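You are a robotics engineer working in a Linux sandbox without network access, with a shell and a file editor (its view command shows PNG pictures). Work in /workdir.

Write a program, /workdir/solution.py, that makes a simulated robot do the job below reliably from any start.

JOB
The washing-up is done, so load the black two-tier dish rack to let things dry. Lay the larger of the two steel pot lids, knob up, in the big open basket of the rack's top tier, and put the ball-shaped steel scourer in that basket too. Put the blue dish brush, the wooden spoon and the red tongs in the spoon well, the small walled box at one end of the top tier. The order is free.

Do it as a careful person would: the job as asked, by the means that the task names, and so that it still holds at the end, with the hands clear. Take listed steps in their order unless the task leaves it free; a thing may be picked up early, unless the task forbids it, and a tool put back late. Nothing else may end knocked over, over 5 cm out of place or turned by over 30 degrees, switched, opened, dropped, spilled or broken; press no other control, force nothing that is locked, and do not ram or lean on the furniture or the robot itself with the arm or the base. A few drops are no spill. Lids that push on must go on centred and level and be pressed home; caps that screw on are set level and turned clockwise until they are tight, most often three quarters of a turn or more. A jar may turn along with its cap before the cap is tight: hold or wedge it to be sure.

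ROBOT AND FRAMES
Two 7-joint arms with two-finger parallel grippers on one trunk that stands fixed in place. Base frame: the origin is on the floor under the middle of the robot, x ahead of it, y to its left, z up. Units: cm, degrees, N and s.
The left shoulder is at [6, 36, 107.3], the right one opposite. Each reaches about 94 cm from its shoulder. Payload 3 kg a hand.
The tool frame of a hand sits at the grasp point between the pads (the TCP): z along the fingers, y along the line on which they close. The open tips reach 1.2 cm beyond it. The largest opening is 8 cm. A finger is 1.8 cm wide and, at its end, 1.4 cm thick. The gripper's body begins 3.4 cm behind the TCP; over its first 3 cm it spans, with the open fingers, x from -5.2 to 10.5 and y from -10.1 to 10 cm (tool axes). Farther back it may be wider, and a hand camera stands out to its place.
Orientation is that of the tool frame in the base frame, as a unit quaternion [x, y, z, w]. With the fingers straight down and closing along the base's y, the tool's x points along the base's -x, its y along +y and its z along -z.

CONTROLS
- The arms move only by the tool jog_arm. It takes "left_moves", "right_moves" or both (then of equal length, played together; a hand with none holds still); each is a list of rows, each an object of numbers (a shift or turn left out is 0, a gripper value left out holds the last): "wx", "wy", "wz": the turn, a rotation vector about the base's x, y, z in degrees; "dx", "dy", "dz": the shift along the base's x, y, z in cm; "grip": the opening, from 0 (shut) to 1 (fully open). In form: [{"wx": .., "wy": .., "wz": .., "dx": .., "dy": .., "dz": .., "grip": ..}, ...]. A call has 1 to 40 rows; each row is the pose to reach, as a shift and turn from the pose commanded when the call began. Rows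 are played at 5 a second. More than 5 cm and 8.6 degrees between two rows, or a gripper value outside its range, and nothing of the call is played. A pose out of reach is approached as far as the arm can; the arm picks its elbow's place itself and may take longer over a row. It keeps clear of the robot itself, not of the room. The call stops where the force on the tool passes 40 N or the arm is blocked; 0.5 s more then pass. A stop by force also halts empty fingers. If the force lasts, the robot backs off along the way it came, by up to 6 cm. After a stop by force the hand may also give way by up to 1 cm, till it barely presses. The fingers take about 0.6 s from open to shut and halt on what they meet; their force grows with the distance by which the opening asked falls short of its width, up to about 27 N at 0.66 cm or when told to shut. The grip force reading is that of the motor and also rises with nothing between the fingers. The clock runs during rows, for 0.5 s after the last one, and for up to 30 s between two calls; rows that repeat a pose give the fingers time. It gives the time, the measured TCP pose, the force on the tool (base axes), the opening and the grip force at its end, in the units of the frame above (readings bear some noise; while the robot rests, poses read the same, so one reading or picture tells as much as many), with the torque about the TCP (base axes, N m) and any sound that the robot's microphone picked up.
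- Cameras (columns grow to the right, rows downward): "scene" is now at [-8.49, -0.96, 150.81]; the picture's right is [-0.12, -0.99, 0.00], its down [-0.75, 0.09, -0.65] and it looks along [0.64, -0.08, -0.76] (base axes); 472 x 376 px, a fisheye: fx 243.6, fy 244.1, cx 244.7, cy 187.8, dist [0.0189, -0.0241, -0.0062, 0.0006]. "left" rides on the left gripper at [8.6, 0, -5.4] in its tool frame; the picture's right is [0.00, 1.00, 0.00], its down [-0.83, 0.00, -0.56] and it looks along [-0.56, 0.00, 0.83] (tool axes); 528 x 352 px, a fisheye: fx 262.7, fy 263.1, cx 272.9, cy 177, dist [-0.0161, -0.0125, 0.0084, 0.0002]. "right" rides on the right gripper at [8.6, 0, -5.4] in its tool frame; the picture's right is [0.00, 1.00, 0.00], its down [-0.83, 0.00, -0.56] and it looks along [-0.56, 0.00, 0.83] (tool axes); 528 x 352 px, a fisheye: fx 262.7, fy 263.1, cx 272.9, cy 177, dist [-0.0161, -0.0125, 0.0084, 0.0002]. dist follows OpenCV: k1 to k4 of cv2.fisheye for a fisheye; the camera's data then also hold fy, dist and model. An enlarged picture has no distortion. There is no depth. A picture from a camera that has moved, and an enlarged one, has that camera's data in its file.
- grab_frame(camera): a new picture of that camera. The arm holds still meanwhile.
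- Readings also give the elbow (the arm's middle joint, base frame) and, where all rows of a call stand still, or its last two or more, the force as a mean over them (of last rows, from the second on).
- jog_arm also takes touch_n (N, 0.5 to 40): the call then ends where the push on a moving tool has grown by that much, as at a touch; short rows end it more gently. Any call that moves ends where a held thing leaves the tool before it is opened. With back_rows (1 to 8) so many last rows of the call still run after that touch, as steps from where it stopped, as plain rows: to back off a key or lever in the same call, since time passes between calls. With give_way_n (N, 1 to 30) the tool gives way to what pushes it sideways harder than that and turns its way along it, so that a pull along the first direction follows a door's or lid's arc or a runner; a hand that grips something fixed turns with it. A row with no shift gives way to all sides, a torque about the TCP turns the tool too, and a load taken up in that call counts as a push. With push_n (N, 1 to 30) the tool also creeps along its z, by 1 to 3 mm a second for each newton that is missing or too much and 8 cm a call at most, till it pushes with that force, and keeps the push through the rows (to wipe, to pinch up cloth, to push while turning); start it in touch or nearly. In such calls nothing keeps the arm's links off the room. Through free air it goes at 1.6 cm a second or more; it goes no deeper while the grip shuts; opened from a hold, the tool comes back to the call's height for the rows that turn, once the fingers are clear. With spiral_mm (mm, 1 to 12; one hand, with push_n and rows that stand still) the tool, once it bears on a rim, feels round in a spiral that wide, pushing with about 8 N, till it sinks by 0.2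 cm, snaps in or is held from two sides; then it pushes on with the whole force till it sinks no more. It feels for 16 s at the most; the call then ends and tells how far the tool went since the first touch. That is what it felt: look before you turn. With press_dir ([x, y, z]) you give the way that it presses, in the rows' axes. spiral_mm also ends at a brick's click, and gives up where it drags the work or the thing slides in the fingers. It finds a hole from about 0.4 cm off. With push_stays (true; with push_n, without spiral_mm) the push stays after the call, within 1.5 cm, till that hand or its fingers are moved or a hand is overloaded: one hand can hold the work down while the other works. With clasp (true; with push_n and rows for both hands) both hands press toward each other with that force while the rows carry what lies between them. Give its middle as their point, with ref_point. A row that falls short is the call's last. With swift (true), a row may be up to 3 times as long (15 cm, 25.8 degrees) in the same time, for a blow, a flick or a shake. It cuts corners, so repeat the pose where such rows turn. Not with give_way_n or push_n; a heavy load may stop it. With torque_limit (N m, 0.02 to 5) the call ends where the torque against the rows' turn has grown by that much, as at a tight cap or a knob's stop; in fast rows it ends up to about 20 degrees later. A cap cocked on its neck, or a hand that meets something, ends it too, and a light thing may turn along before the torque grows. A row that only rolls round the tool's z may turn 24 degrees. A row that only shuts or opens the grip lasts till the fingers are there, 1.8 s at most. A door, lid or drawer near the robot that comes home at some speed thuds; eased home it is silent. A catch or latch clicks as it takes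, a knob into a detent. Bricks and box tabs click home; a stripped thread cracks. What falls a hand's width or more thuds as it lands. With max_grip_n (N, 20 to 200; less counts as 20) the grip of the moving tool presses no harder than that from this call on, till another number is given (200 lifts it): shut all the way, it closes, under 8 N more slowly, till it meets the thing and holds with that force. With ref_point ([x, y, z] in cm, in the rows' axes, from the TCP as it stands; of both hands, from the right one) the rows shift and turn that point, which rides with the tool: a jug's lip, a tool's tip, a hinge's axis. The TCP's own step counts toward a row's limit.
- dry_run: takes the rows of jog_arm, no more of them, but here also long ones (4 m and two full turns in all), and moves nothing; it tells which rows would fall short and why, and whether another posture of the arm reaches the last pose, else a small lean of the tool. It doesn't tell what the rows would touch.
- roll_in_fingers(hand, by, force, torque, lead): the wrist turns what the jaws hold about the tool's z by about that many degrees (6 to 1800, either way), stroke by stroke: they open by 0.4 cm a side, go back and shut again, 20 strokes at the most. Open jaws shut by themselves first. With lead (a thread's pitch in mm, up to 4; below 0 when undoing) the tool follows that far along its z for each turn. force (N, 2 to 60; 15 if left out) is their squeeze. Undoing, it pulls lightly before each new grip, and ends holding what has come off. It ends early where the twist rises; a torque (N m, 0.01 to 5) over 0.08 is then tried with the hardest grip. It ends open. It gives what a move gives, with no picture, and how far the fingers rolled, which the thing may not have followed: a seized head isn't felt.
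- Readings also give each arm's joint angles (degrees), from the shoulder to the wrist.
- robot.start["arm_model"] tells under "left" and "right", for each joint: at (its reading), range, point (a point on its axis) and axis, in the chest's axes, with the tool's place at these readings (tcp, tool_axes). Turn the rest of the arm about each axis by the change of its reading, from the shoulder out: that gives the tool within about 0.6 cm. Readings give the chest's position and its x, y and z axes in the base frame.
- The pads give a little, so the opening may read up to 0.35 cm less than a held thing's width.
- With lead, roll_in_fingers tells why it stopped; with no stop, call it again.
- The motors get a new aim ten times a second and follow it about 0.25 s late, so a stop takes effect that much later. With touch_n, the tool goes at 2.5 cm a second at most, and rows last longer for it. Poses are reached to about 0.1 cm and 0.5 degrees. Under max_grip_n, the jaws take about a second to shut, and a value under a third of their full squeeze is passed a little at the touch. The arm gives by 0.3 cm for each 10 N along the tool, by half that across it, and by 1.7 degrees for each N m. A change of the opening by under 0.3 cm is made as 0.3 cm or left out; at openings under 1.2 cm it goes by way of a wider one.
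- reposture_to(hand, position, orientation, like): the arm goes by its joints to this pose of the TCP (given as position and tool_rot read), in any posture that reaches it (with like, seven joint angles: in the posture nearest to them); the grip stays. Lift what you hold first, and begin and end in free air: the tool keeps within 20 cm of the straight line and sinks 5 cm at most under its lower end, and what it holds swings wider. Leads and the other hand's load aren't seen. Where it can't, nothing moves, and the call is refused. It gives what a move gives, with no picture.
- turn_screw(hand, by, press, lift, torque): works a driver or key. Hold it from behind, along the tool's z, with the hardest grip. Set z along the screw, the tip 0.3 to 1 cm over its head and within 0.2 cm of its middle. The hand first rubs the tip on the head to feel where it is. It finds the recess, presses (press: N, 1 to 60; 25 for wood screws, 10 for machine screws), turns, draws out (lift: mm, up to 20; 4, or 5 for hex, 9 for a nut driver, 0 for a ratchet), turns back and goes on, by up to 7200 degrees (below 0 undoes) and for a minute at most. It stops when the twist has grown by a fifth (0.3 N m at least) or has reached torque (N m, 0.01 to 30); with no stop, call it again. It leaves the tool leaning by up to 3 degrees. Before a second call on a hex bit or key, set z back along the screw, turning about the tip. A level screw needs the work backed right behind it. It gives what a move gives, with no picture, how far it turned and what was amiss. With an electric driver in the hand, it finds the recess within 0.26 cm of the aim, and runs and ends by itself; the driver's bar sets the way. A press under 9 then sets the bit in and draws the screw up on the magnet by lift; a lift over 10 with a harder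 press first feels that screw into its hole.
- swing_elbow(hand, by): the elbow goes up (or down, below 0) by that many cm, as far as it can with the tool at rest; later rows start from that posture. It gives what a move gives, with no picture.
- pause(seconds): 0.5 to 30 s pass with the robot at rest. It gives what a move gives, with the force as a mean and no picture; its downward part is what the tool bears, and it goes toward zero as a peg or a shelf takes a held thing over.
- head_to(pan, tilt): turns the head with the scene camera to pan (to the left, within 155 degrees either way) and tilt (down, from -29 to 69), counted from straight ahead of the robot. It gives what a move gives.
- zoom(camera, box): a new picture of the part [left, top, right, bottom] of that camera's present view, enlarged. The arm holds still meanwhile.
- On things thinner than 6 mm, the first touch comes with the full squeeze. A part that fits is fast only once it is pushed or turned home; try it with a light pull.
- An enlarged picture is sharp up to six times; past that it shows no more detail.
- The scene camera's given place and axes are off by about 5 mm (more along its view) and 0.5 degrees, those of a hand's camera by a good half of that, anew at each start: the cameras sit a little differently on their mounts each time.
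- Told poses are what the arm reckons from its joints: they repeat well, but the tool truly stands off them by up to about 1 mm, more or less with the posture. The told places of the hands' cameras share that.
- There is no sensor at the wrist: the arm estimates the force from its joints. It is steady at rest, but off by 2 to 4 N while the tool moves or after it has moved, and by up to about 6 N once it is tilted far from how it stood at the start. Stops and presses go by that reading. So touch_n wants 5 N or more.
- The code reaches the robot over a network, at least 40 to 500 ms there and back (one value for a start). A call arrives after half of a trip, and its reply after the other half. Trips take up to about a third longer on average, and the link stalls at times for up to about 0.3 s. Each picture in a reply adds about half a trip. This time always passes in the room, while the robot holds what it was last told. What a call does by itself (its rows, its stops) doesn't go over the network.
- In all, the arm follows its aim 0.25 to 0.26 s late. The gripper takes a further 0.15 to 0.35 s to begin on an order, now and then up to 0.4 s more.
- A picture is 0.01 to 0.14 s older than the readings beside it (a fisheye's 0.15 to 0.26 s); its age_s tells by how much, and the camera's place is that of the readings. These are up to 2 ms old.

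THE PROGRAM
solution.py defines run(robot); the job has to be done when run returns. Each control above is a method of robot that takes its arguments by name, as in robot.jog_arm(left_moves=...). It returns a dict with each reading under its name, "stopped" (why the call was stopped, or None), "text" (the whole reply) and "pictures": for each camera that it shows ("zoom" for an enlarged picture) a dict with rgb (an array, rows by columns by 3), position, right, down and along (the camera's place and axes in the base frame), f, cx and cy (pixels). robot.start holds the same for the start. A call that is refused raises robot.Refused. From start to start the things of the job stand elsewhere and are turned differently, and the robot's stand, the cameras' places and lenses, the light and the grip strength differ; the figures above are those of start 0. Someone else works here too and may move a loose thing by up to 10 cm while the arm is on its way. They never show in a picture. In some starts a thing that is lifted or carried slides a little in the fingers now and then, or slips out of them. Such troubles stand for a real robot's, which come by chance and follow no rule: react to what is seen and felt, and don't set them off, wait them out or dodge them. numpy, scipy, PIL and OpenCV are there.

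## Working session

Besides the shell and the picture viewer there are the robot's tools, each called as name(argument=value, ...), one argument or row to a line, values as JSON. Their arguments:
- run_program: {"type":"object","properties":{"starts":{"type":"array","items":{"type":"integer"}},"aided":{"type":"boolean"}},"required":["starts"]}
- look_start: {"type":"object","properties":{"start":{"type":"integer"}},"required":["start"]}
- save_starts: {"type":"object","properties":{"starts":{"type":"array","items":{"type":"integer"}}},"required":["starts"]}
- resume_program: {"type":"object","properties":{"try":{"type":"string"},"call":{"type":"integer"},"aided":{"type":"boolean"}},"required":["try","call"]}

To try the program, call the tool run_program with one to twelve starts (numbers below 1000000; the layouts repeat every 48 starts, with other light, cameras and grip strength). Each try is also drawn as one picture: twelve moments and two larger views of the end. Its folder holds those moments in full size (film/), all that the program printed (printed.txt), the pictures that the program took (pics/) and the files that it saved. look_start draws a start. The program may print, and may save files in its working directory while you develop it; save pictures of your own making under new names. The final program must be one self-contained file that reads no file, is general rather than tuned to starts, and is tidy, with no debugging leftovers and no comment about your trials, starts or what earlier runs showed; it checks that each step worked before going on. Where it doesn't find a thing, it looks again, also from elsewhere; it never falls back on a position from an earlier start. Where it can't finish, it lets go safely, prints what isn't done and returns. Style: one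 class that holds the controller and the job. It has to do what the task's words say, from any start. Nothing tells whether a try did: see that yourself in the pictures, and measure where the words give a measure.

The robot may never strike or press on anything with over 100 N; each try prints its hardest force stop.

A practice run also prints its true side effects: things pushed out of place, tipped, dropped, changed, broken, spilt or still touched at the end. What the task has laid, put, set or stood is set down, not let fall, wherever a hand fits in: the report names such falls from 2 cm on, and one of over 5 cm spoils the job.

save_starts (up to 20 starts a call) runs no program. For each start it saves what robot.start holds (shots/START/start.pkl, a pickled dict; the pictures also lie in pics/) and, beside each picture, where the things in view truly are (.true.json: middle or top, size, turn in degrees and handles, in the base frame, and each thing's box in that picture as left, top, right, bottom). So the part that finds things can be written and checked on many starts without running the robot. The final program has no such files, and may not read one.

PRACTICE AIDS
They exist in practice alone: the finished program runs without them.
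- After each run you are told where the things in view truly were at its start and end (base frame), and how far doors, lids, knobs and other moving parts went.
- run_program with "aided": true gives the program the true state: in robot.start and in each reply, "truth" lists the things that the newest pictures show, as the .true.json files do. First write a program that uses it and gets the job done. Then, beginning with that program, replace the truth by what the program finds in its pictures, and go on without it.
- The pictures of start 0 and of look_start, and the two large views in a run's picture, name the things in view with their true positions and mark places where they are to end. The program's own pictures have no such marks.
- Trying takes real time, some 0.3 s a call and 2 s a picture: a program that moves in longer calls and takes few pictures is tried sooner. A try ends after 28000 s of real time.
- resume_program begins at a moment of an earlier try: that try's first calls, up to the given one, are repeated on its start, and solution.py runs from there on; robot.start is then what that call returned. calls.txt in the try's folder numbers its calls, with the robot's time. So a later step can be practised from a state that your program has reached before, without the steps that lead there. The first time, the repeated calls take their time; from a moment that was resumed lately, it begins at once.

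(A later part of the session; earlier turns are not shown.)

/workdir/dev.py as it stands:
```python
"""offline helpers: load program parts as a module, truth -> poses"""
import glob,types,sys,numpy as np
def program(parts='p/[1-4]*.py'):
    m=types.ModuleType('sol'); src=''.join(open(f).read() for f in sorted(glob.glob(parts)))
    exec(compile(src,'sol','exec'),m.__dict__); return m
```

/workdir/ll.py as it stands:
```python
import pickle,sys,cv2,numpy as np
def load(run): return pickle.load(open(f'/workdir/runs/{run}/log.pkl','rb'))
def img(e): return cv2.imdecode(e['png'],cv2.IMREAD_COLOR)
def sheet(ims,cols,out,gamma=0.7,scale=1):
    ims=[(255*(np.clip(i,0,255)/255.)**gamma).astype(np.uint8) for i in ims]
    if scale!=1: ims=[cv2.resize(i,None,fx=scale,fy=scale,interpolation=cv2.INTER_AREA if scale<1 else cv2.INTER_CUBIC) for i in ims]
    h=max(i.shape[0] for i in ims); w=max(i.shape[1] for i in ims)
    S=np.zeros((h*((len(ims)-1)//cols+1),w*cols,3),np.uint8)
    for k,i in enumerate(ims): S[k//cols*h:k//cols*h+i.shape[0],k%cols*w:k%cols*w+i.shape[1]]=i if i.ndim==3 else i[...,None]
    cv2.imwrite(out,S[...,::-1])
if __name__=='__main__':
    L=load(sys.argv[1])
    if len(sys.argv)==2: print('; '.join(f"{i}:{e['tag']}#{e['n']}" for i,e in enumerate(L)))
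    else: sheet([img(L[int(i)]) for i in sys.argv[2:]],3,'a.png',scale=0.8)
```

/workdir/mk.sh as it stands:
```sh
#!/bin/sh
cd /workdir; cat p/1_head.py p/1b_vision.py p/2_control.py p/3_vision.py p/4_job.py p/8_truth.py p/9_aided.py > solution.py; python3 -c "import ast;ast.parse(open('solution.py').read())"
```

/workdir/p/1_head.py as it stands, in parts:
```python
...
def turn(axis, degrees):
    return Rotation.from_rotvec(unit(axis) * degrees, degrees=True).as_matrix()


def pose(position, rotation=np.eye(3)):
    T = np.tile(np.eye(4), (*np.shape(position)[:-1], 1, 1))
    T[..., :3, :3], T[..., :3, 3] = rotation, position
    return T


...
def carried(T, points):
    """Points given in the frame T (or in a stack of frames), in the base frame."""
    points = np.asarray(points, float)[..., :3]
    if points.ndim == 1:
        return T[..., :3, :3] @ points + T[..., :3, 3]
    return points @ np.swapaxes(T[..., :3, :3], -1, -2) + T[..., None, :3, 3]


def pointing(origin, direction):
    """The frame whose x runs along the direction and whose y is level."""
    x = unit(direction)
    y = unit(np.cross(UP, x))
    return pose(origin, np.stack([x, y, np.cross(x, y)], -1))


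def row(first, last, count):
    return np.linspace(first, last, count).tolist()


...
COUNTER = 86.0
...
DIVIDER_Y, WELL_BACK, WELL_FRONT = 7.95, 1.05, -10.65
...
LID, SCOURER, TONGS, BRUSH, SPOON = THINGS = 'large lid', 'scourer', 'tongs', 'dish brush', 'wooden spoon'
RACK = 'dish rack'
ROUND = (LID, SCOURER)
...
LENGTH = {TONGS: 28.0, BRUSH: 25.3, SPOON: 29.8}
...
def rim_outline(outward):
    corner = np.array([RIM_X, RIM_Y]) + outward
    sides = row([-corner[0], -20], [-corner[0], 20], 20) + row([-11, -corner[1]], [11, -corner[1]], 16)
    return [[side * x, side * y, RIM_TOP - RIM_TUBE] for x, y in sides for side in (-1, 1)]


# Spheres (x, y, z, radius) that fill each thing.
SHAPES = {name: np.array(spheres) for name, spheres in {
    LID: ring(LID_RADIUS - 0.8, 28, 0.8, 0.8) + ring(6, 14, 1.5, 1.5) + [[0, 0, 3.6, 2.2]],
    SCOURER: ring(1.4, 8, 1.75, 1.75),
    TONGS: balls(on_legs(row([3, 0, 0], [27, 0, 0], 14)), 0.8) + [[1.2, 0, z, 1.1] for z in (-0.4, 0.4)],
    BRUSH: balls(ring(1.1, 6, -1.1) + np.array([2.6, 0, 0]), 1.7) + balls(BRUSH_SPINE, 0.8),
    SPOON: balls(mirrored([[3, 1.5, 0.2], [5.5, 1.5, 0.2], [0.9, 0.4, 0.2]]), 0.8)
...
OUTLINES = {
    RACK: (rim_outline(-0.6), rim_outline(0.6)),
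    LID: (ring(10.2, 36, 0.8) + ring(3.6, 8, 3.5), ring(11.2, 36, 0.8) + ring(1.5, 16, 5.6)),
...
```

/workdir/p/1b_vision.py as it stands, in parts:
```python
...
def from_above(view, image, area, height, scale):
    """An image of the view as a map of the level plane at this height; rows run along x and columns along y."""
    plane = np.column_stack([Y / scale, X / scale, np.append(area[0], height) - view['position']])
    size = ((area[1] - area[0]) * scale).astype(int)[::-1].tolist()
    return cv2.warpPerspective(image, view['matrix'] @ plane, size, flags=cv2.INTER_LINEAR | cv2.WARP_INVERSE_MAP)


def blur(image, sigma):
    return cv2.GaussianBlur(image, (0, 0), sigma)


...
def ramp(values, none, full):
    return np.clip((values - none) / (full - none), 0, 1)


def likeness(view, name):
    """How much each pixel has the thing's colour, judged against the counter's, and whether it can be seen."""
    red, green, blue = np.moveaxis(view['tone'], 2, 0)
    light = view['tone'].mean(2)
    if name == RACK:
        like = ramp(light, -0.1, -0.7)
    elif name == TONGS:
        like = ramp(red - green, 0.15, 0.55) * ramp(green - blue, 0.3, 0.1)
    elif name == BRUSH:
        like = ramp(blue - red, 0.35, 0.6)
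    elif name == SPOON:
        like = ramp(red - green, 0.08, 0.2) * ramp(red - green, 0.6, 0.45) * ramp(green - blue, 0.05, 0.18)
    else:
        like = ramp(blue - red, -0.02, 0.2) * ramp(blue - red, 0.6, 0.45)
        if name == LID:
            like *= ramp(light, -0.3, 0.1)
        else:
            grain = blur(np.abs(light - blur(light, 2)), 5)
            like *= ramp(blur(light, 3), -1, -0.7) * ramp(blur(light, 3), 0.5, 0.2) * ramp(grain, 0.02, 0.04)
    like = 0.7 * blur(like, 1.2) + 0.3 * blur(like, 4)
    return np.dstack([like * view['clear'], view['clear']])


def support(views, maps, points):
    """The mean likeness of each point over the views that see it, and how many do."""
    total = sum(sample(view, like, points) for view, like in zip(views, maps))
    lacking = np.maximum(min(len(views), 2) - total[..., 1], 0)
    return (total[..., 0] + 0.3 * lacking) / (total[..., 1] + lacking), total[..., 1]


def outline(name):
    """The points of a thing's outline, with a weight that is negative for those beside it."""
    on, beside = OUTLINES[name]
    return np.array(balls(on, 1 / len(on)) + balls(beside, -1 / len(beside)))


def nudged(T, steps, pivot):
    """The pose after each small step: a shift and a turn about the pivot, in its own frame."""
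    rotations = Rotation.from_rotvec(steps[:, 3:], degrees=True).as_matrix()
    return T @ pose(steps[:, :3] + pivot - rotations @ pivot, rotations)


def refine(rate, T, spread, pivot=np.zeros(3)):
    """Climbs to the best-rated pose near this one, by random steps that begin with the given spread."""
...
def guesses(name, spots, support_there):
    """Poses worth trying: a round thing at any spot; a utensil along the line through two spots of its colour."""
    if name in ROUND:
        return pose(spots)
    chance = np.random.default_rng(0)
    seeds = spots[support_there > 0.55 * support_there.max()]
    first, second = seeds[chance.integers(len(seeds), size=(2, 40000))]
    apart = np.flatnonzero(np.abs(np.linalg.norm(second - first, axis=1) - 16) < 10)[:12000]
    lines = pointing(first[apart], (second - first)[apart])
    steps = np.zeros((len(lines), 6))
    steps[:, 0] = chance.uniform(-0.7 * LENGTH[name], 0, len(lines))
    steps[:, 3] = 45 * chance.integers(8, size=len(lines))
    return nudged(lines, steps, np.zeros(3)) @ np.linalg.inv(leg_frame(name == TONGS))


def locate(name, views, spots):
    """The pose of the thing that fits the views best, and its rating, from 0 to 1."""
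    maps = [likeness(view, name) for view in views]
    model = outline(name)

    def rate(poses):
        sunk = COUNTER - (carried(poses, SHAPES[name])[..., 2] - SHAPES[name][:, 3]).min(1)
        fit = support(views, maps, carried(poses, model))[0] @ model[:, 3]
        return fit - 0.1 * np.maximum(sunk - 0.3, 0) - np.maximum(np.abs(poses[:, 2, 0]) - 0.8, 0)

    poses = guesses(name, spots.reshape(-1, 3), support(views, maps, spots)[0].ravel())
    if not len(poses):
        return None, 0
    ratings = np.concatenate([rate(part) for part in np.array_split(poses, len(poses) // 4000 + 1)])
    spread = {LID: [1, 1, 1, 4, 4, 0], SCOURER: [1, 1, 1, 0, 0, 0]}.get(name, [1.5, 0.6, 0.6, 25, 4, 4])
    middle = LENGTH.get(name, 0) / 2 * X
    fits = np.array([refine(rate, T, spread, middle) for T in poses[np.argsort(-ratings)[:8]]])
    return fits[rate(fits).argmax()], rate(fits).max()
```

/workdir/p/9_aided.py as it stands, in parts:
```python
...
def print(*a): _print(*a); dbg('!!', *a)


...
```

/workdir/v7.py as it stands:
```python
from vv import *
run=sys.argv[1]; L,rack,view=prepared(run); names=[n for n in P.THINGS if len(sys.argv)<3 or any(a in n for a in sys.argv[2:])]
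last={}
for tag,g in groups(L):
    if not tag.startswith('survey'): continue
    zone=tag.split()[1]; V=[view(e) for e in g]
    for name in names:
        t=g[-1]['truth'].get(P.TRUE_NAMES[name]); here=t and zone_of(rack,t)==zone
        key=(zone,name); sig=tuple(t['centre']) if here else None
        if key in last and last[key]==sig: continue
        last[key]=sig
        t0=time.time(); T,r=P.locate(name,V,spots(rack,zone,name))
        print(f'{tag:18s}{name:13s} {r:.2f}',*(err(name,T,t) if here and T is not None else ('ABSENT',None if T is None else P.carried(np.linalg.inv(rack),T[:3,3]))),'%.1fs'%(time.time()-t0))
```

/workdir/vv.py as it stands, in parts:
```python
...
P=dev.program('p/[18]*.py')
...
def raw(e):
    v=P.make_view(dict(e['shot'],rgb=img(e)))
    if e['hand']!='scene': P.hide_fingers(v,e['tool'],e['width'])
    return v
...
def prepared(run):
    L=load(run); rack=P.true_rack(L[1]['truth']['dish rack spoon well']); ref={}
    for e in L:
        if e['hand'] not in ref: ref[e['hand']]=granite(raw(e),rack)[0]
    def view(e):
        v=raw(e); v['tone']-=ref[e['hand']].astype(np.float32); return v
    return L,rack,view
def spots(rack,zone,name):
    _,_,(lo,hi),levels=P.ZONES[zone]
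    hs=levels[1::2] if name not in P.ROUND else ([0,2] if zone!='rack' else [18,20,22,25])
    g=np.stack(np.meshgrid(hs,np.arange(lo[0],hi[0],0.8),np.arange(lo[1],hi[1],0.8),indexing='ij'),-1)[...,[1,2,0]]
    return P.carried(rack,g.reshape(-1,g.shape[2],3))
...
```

```bash
cd /workdir; python3 - <<'E'
s=open('p/1b_vision.py').read()
s=s.replace('''* ramp(grain, 0.02, 0.04)
''','''* ramp(grain, 0.02, 0.04)
            like *= ramp(blur(light, 22), 0.4, 0.15)
''')
i=s.index("def locate")
s=s[:i]+'''def rater(name, views, model):
    """A function that rates poses of the thing, from 0 to 1, by the views and by how it would rest there."""
    maps = [likeness(view, name) for view in views]

    def rate(poses):
        rating = support(views, maps, carried(poses, model))[0] @ model[:, 3]
        if name != RACK:
            heights = carried(poses, SHAPES[name])[..., 2] - SHAPES[name][:, 3] - COUNTER
            at_foot = heights[:, SHAPES[name][:, 0] < 11].min(1)
            rating -= 0.1 * np.maximum(-heights.min(1) - 0.3, 0) + 0.03 * np.clip(at_foot, 0, 2)
            rating -= np.maximum(np.abs(poses[:, 2, 0]) - 0.8, 0)
        return rating
    return rate


def best_fit(rate, poses, spread, pivot=np.zeros(3)):
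    """Refines the most promising of the poses and returns the best one with its rating."""
    ratings = np.concatenate([rate(part) for part in np.array_split(poses, len(poses) // 4000 + 1)])
    fits = np.array([refine(rate, T, spread, pivot) for T in poses[np.argsort(-ratings)[:8]]])
    return fits[rate(fits).argmax()], rate(fits).max()


def locate(name, views, spots):
    """The pose of the thing that fits the views best, and its rating."""
    rate = rater(name, views, outline(name))
    if name in ROUND:
        return best_fit(rate, pose(spots.reshape(-1, 3)), [1, 1, 1, 4, 4, 0] if name == LID else [1, 1, 1, 0, 0, 0])
    poses = guesses(name, spots.reshape(-1, 3), support(views, [likeness(v, name) for v in views], spots)[0].ravel())
    if not len(poses):
        return None, 0
    middle = LENGTH[name] / 2 * X
    found, _ = best_fit(rate, poses, [1.5, 0.6, 0.6, 25, 4, 4], middle)
    rolled = nudged(pointing(found[:3, 3], found[:3, 0]), np.outer([0, 90, 180, 270], np.eye(6)[3]), middle)
    return best_fit(rate, np.array([found, *rolled]), [0.6, 0.5, 0.5, 6, 3, 3], middle)
'''
s=s.replace('''    """Poses worth trying: a round thing at any spot; a utensil along the line through two spots of its colour."""
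    if name in ROUND:
        return pose(spots)
''','''    """Poses of a utensil along lines through two spots of its colour."""
''')
open('p/1b_vision.py','w').write(s)
E
cat > v9.py <<'E'
from vv import *
np.set_printoptions(precision=2)
def fit_rack(V,near=None):
    rate=P.rater(P.RACK,V,P.outline(P.RACK))
    if near is None:
        g=np.array(list(itertools.product(np.arange(50,85,.7),np.arange(-55,10,.7),[86])))
        poses=np.concatenate([P.pose(g,P.turn(P.UP,a)) for a in range(-12,13,3)])
    else: poses=near[None]
    return P.best_fit(rate,poses,[.6,.6,0,0,0,1.5])
for run in sys.argv[1:]:
    L,rack,view=prepared(run)
    v=raw(L[0]); v['tone']-=np.median(v['tone'])
    t0=time.time(); T,r=fit_rack([v]); dt=time.time()-t0
    def show(tag,T,r): print(run,tag,'%.2f'%r,T[:2,3]-rack[:2,3],'%.2f'%np.degrees(np.arcsin(T[1,0])))
    show('wide %.1f'%dt,T,r)
    show('near',*fit_rack([view(L[1])],T)); show('both',*fit_rack([view(L[1]),view(L[0])],T))
    show('survey',*fit_rack([view(e) for e in L[-4:]],T))
E
python3 v9.py 012_start{1,2,3,4}; for s in 1 2 3 4; do python3 v7.py 012_start$s scourer brush| grep -vE " -?0.[012]. ABSENT" | grep -E "rack|brush|ABSENT"| cut -c1-120; done
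```

```text
012_start1 wide 0.4 0.38 [-4.2   0.16] 2.77
012_start1 near 0.31 [-5.49  0.15] -0.58
012_start1 both 0.32 [-4.38  0.04] 2.36
012_start1 survey 0.29 [-3.03  0.09] 1.63
012_start2 wide 0.4 0.42 [ 0.77 -0.04] 0.46
012_start2 near 0.55 [0.23 0.18] 0.21
012_start2 both 0.45 [0.38 0.16] 1.40
012_start2 survey 0.53 [-0.83  0.17] -0.01
012_start3 wide 0.4 0.27 [ 0.89 -0.06] 0.25
012_start3 near 0.27 [0.95 0.06] -0.02
012_start3 both 0.26 [0.92 0.03] 0.14
012_start3 survey 0.33 [0.92 0.22] 0.46
012_start4 wide 0.4 0.28 [1.05 0.01] -0.20
012_start4 near 0.34 [-0.42  0.25] -0.02
012_start4 both 0.27 [1.07 0.26] 0.07
012_start4 survey 0.36 [1.04 0.39] -0.03
survey left 5     dish brush    0.88 [-0.1  0.  -0.1] [ 0.1 -5.7 -5.6] 0.4s
survey left 87    scourer       0.38 ABSENT [29.6 34.2 -0.3] 0.3s
survey right 183  scourer       0.41 ABSENT [ 16.9 -52.5  -0.3] 0.2s
survey rack 326   scourer       0.67 [-0.1  0.1  1.4] 0.0 0.3s
survey rack 326   dish brush    0.88 [-0.1  0.4  1.2] [ -1.9  25.4 177.2] 0.4s
survey left 5     dish brush    0.88 [-0.8  0.4 -0.3] [ 0.3 -5.6 -5. ] 0.4s
survey left 103   scourer       0.35 ABSENT [13.8 19.8 -0.3] 0.3s
survey right 132  scourer       0.46 ABSENT [ 16.8 -52.6  -0.3] 0.2s
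survey rack 189   scourer       0.75 [-0.9  0.2  1. ] 0.0 0.3s
survey rack 189   dish brush    0.79 [-0.5 -0.2  1. ] [-14.8  45.9 134.1] 0.4s
survey left 5     dish brush    0.89 [-0.4 -0.   0.5] [ 1.  -3.9 -8.6] 0.4s
survey left 106   scourer       0.45 ABSENT [29.6 33.8 -0.3] 0.3s
survey rack 167   scourer       0.72 [-0.7  0.8  1.3] 0.0 0.3s
survey rack 167   dish brush    0.52 ABSENT [ 7.2 53.8 12.9] 0.4s
survey right 176  scourer       0.42 ABSENT [ 16.7 -52.3  -0.3] 0.3s
survey rack 231   scourer       0.73 [-0.8  0.9  1.8] 0.0 0.3s
survey left 5     dish brush    0.89 [-0.4  0.2  0.6] [ 1.1 -3.5 -7.2] 0.4s
survey left 87    scourer       0.44 ABSENT [29.7 34.1 -0.3] 0.3s
survey right 116  scourer       0.41 ABSENT [ 16.3 -52.1  -0.3] 0.3s
survey rack 176   scourer       0.75 [-0.3  0.2  0.5] 0.0 0.3s
```

```bash
cd /workdir; cat > v10.py <<'E'
from vv import *
ims=[]
for run,i in (('012_start1',1),('012_start3',1),('012_start4',0),('012_start4',1)):
    L,rack,view=prepared(run); v=view(L[i]); area=rack[:2,3]+np.array([[-19,-28],[19,28]])
    o=P.from_above(v,v['tone'],area,86+26.7,9); l=o.mean(2)
    for im in (np.clip(np.exp(o*0.7)*150,0,255),np.dstack([np.clip(128+(o[...,1]-(o[...,0]+o[...,2])/2)*900,0,255)]*3),np.dstack([np.clip(128+(o[...,2]-o[...,0])*300,0,255)]*3)):
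        im=im.astype(np.uint8).copy()
        for p in np.array(P.rim_outline(0))[:,:2]: cv2.circle(im,(int(round((p[1]+28)*9)),int(round((p[0]+19)*9))),1,(255,0,0),-1)
        ims.append(im)
sheet(ims,3,'a.png',gamma=1)
E
python3 v10.py
```

```text
(no output)
```

View /workdir/a.png

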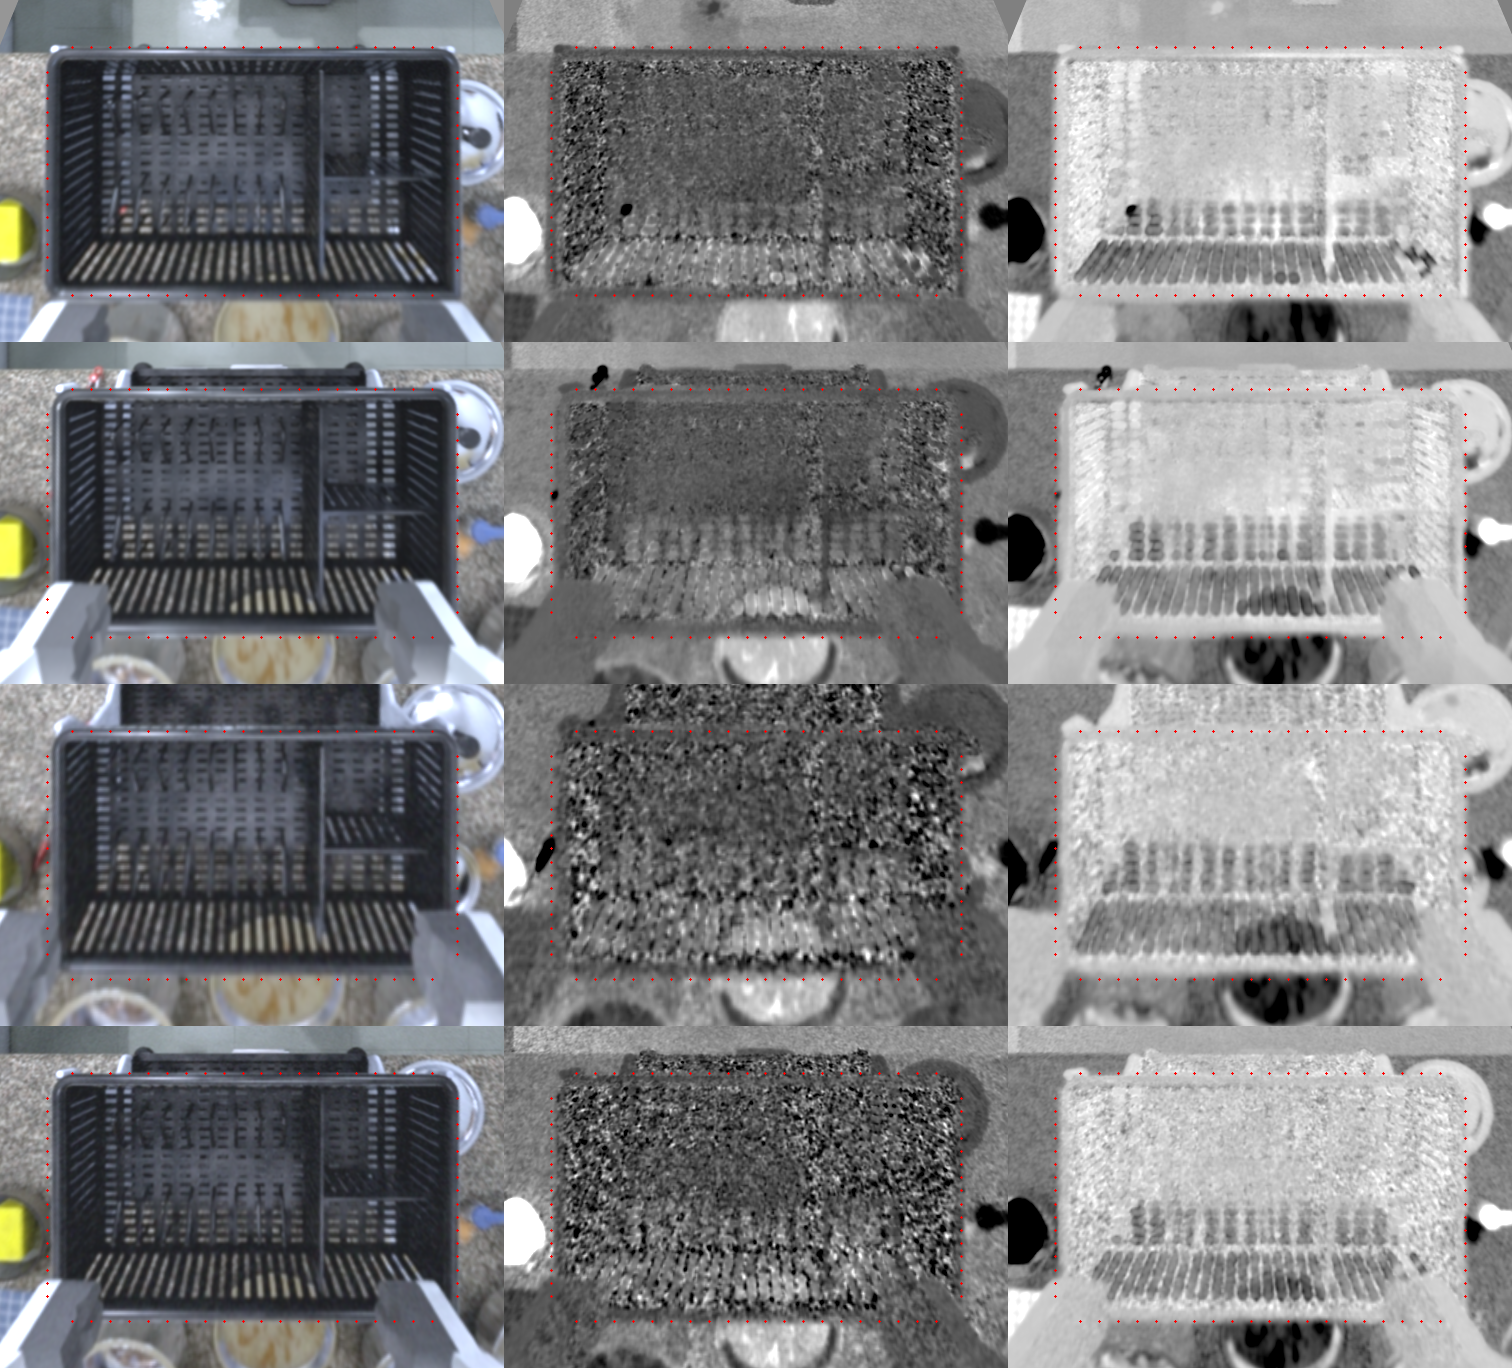

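```bash
cd /workdir; python3 - <<'E'
s=open('p/1_head.py').read()
s=s.replace("    RACK: (rim_outline(-0.6), rim_outline(0.6)),","""    RACK: (rim_outline(-1.9) + well_outline(-0.7) + well_outline(0.7),
           rim_outline(-0.8) + well_outline(0) * 2 + rim_outline(0.8)[::3]),""")
s=s.replace('''# Spheres (x, y, z, radius) that fill each thing.''','''def well_outline(outward):
    return (row([-10, DIVIDER_Y - outward, 25.8], [10, DIVIDER_Y - outward, 25.8], 10)
            + row([WELL_BACK + outward, 10, 25.3], [WELL_BACK + outward, 19, 25.3], 5))


# Spheres (x, y, z, radius) that fill each thing.''')
open('p/1_head.py','w').write(s)
s=open('p/1b_vision.py').read()
s=s.replace("like = ramp(light, -0.1, -0.7)","like = ramp(light, -0.2, -1.5)")
open('p/1b_vision.py','w').write(s)
E
python3 v9.py 012_start{1,2,3,4}
```

```text
012_start1 wide 0.9 0.35 [0.19 0.13] 0.12
012_start1 near 0.33 [0.38 0.02] -0.16
012_start1 both 0.32 [0.29 0.08] -0.15
012_start1 survey 0.33 [0.11 0.15] -0.84
012_start2 wide 0.8 0.37 [-0.37 -0.13] 0.04
012_start2 near 0.30 [0.19 0.05] 0.05
012_start2 both 0.32 [-0.31 -0.09] -0.13
012_start2 survey 0.34 [-0.29 -0.02] -0.69
012_start3 wide 0.8 0.39 [-0.4   0.16] -0.06
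012_start3 near 0.42 [-0.27  0.18] -0.30
012_start3 both 0.40 [-0.33  0.16] -0.26
012_start3 survey 0.40 [-0.38  0.3 ] -0.22
012_start4 wide 0.7 0.39 [-0.34  0.1 ] -0.13
012_start4 near 0.35 [-0.02  0.17] -1.02
012_start4 both 0.36 [-0.1  0.1] -0.51
012_start4 survey 0.38 [-0.26  0.27] -0.41
```

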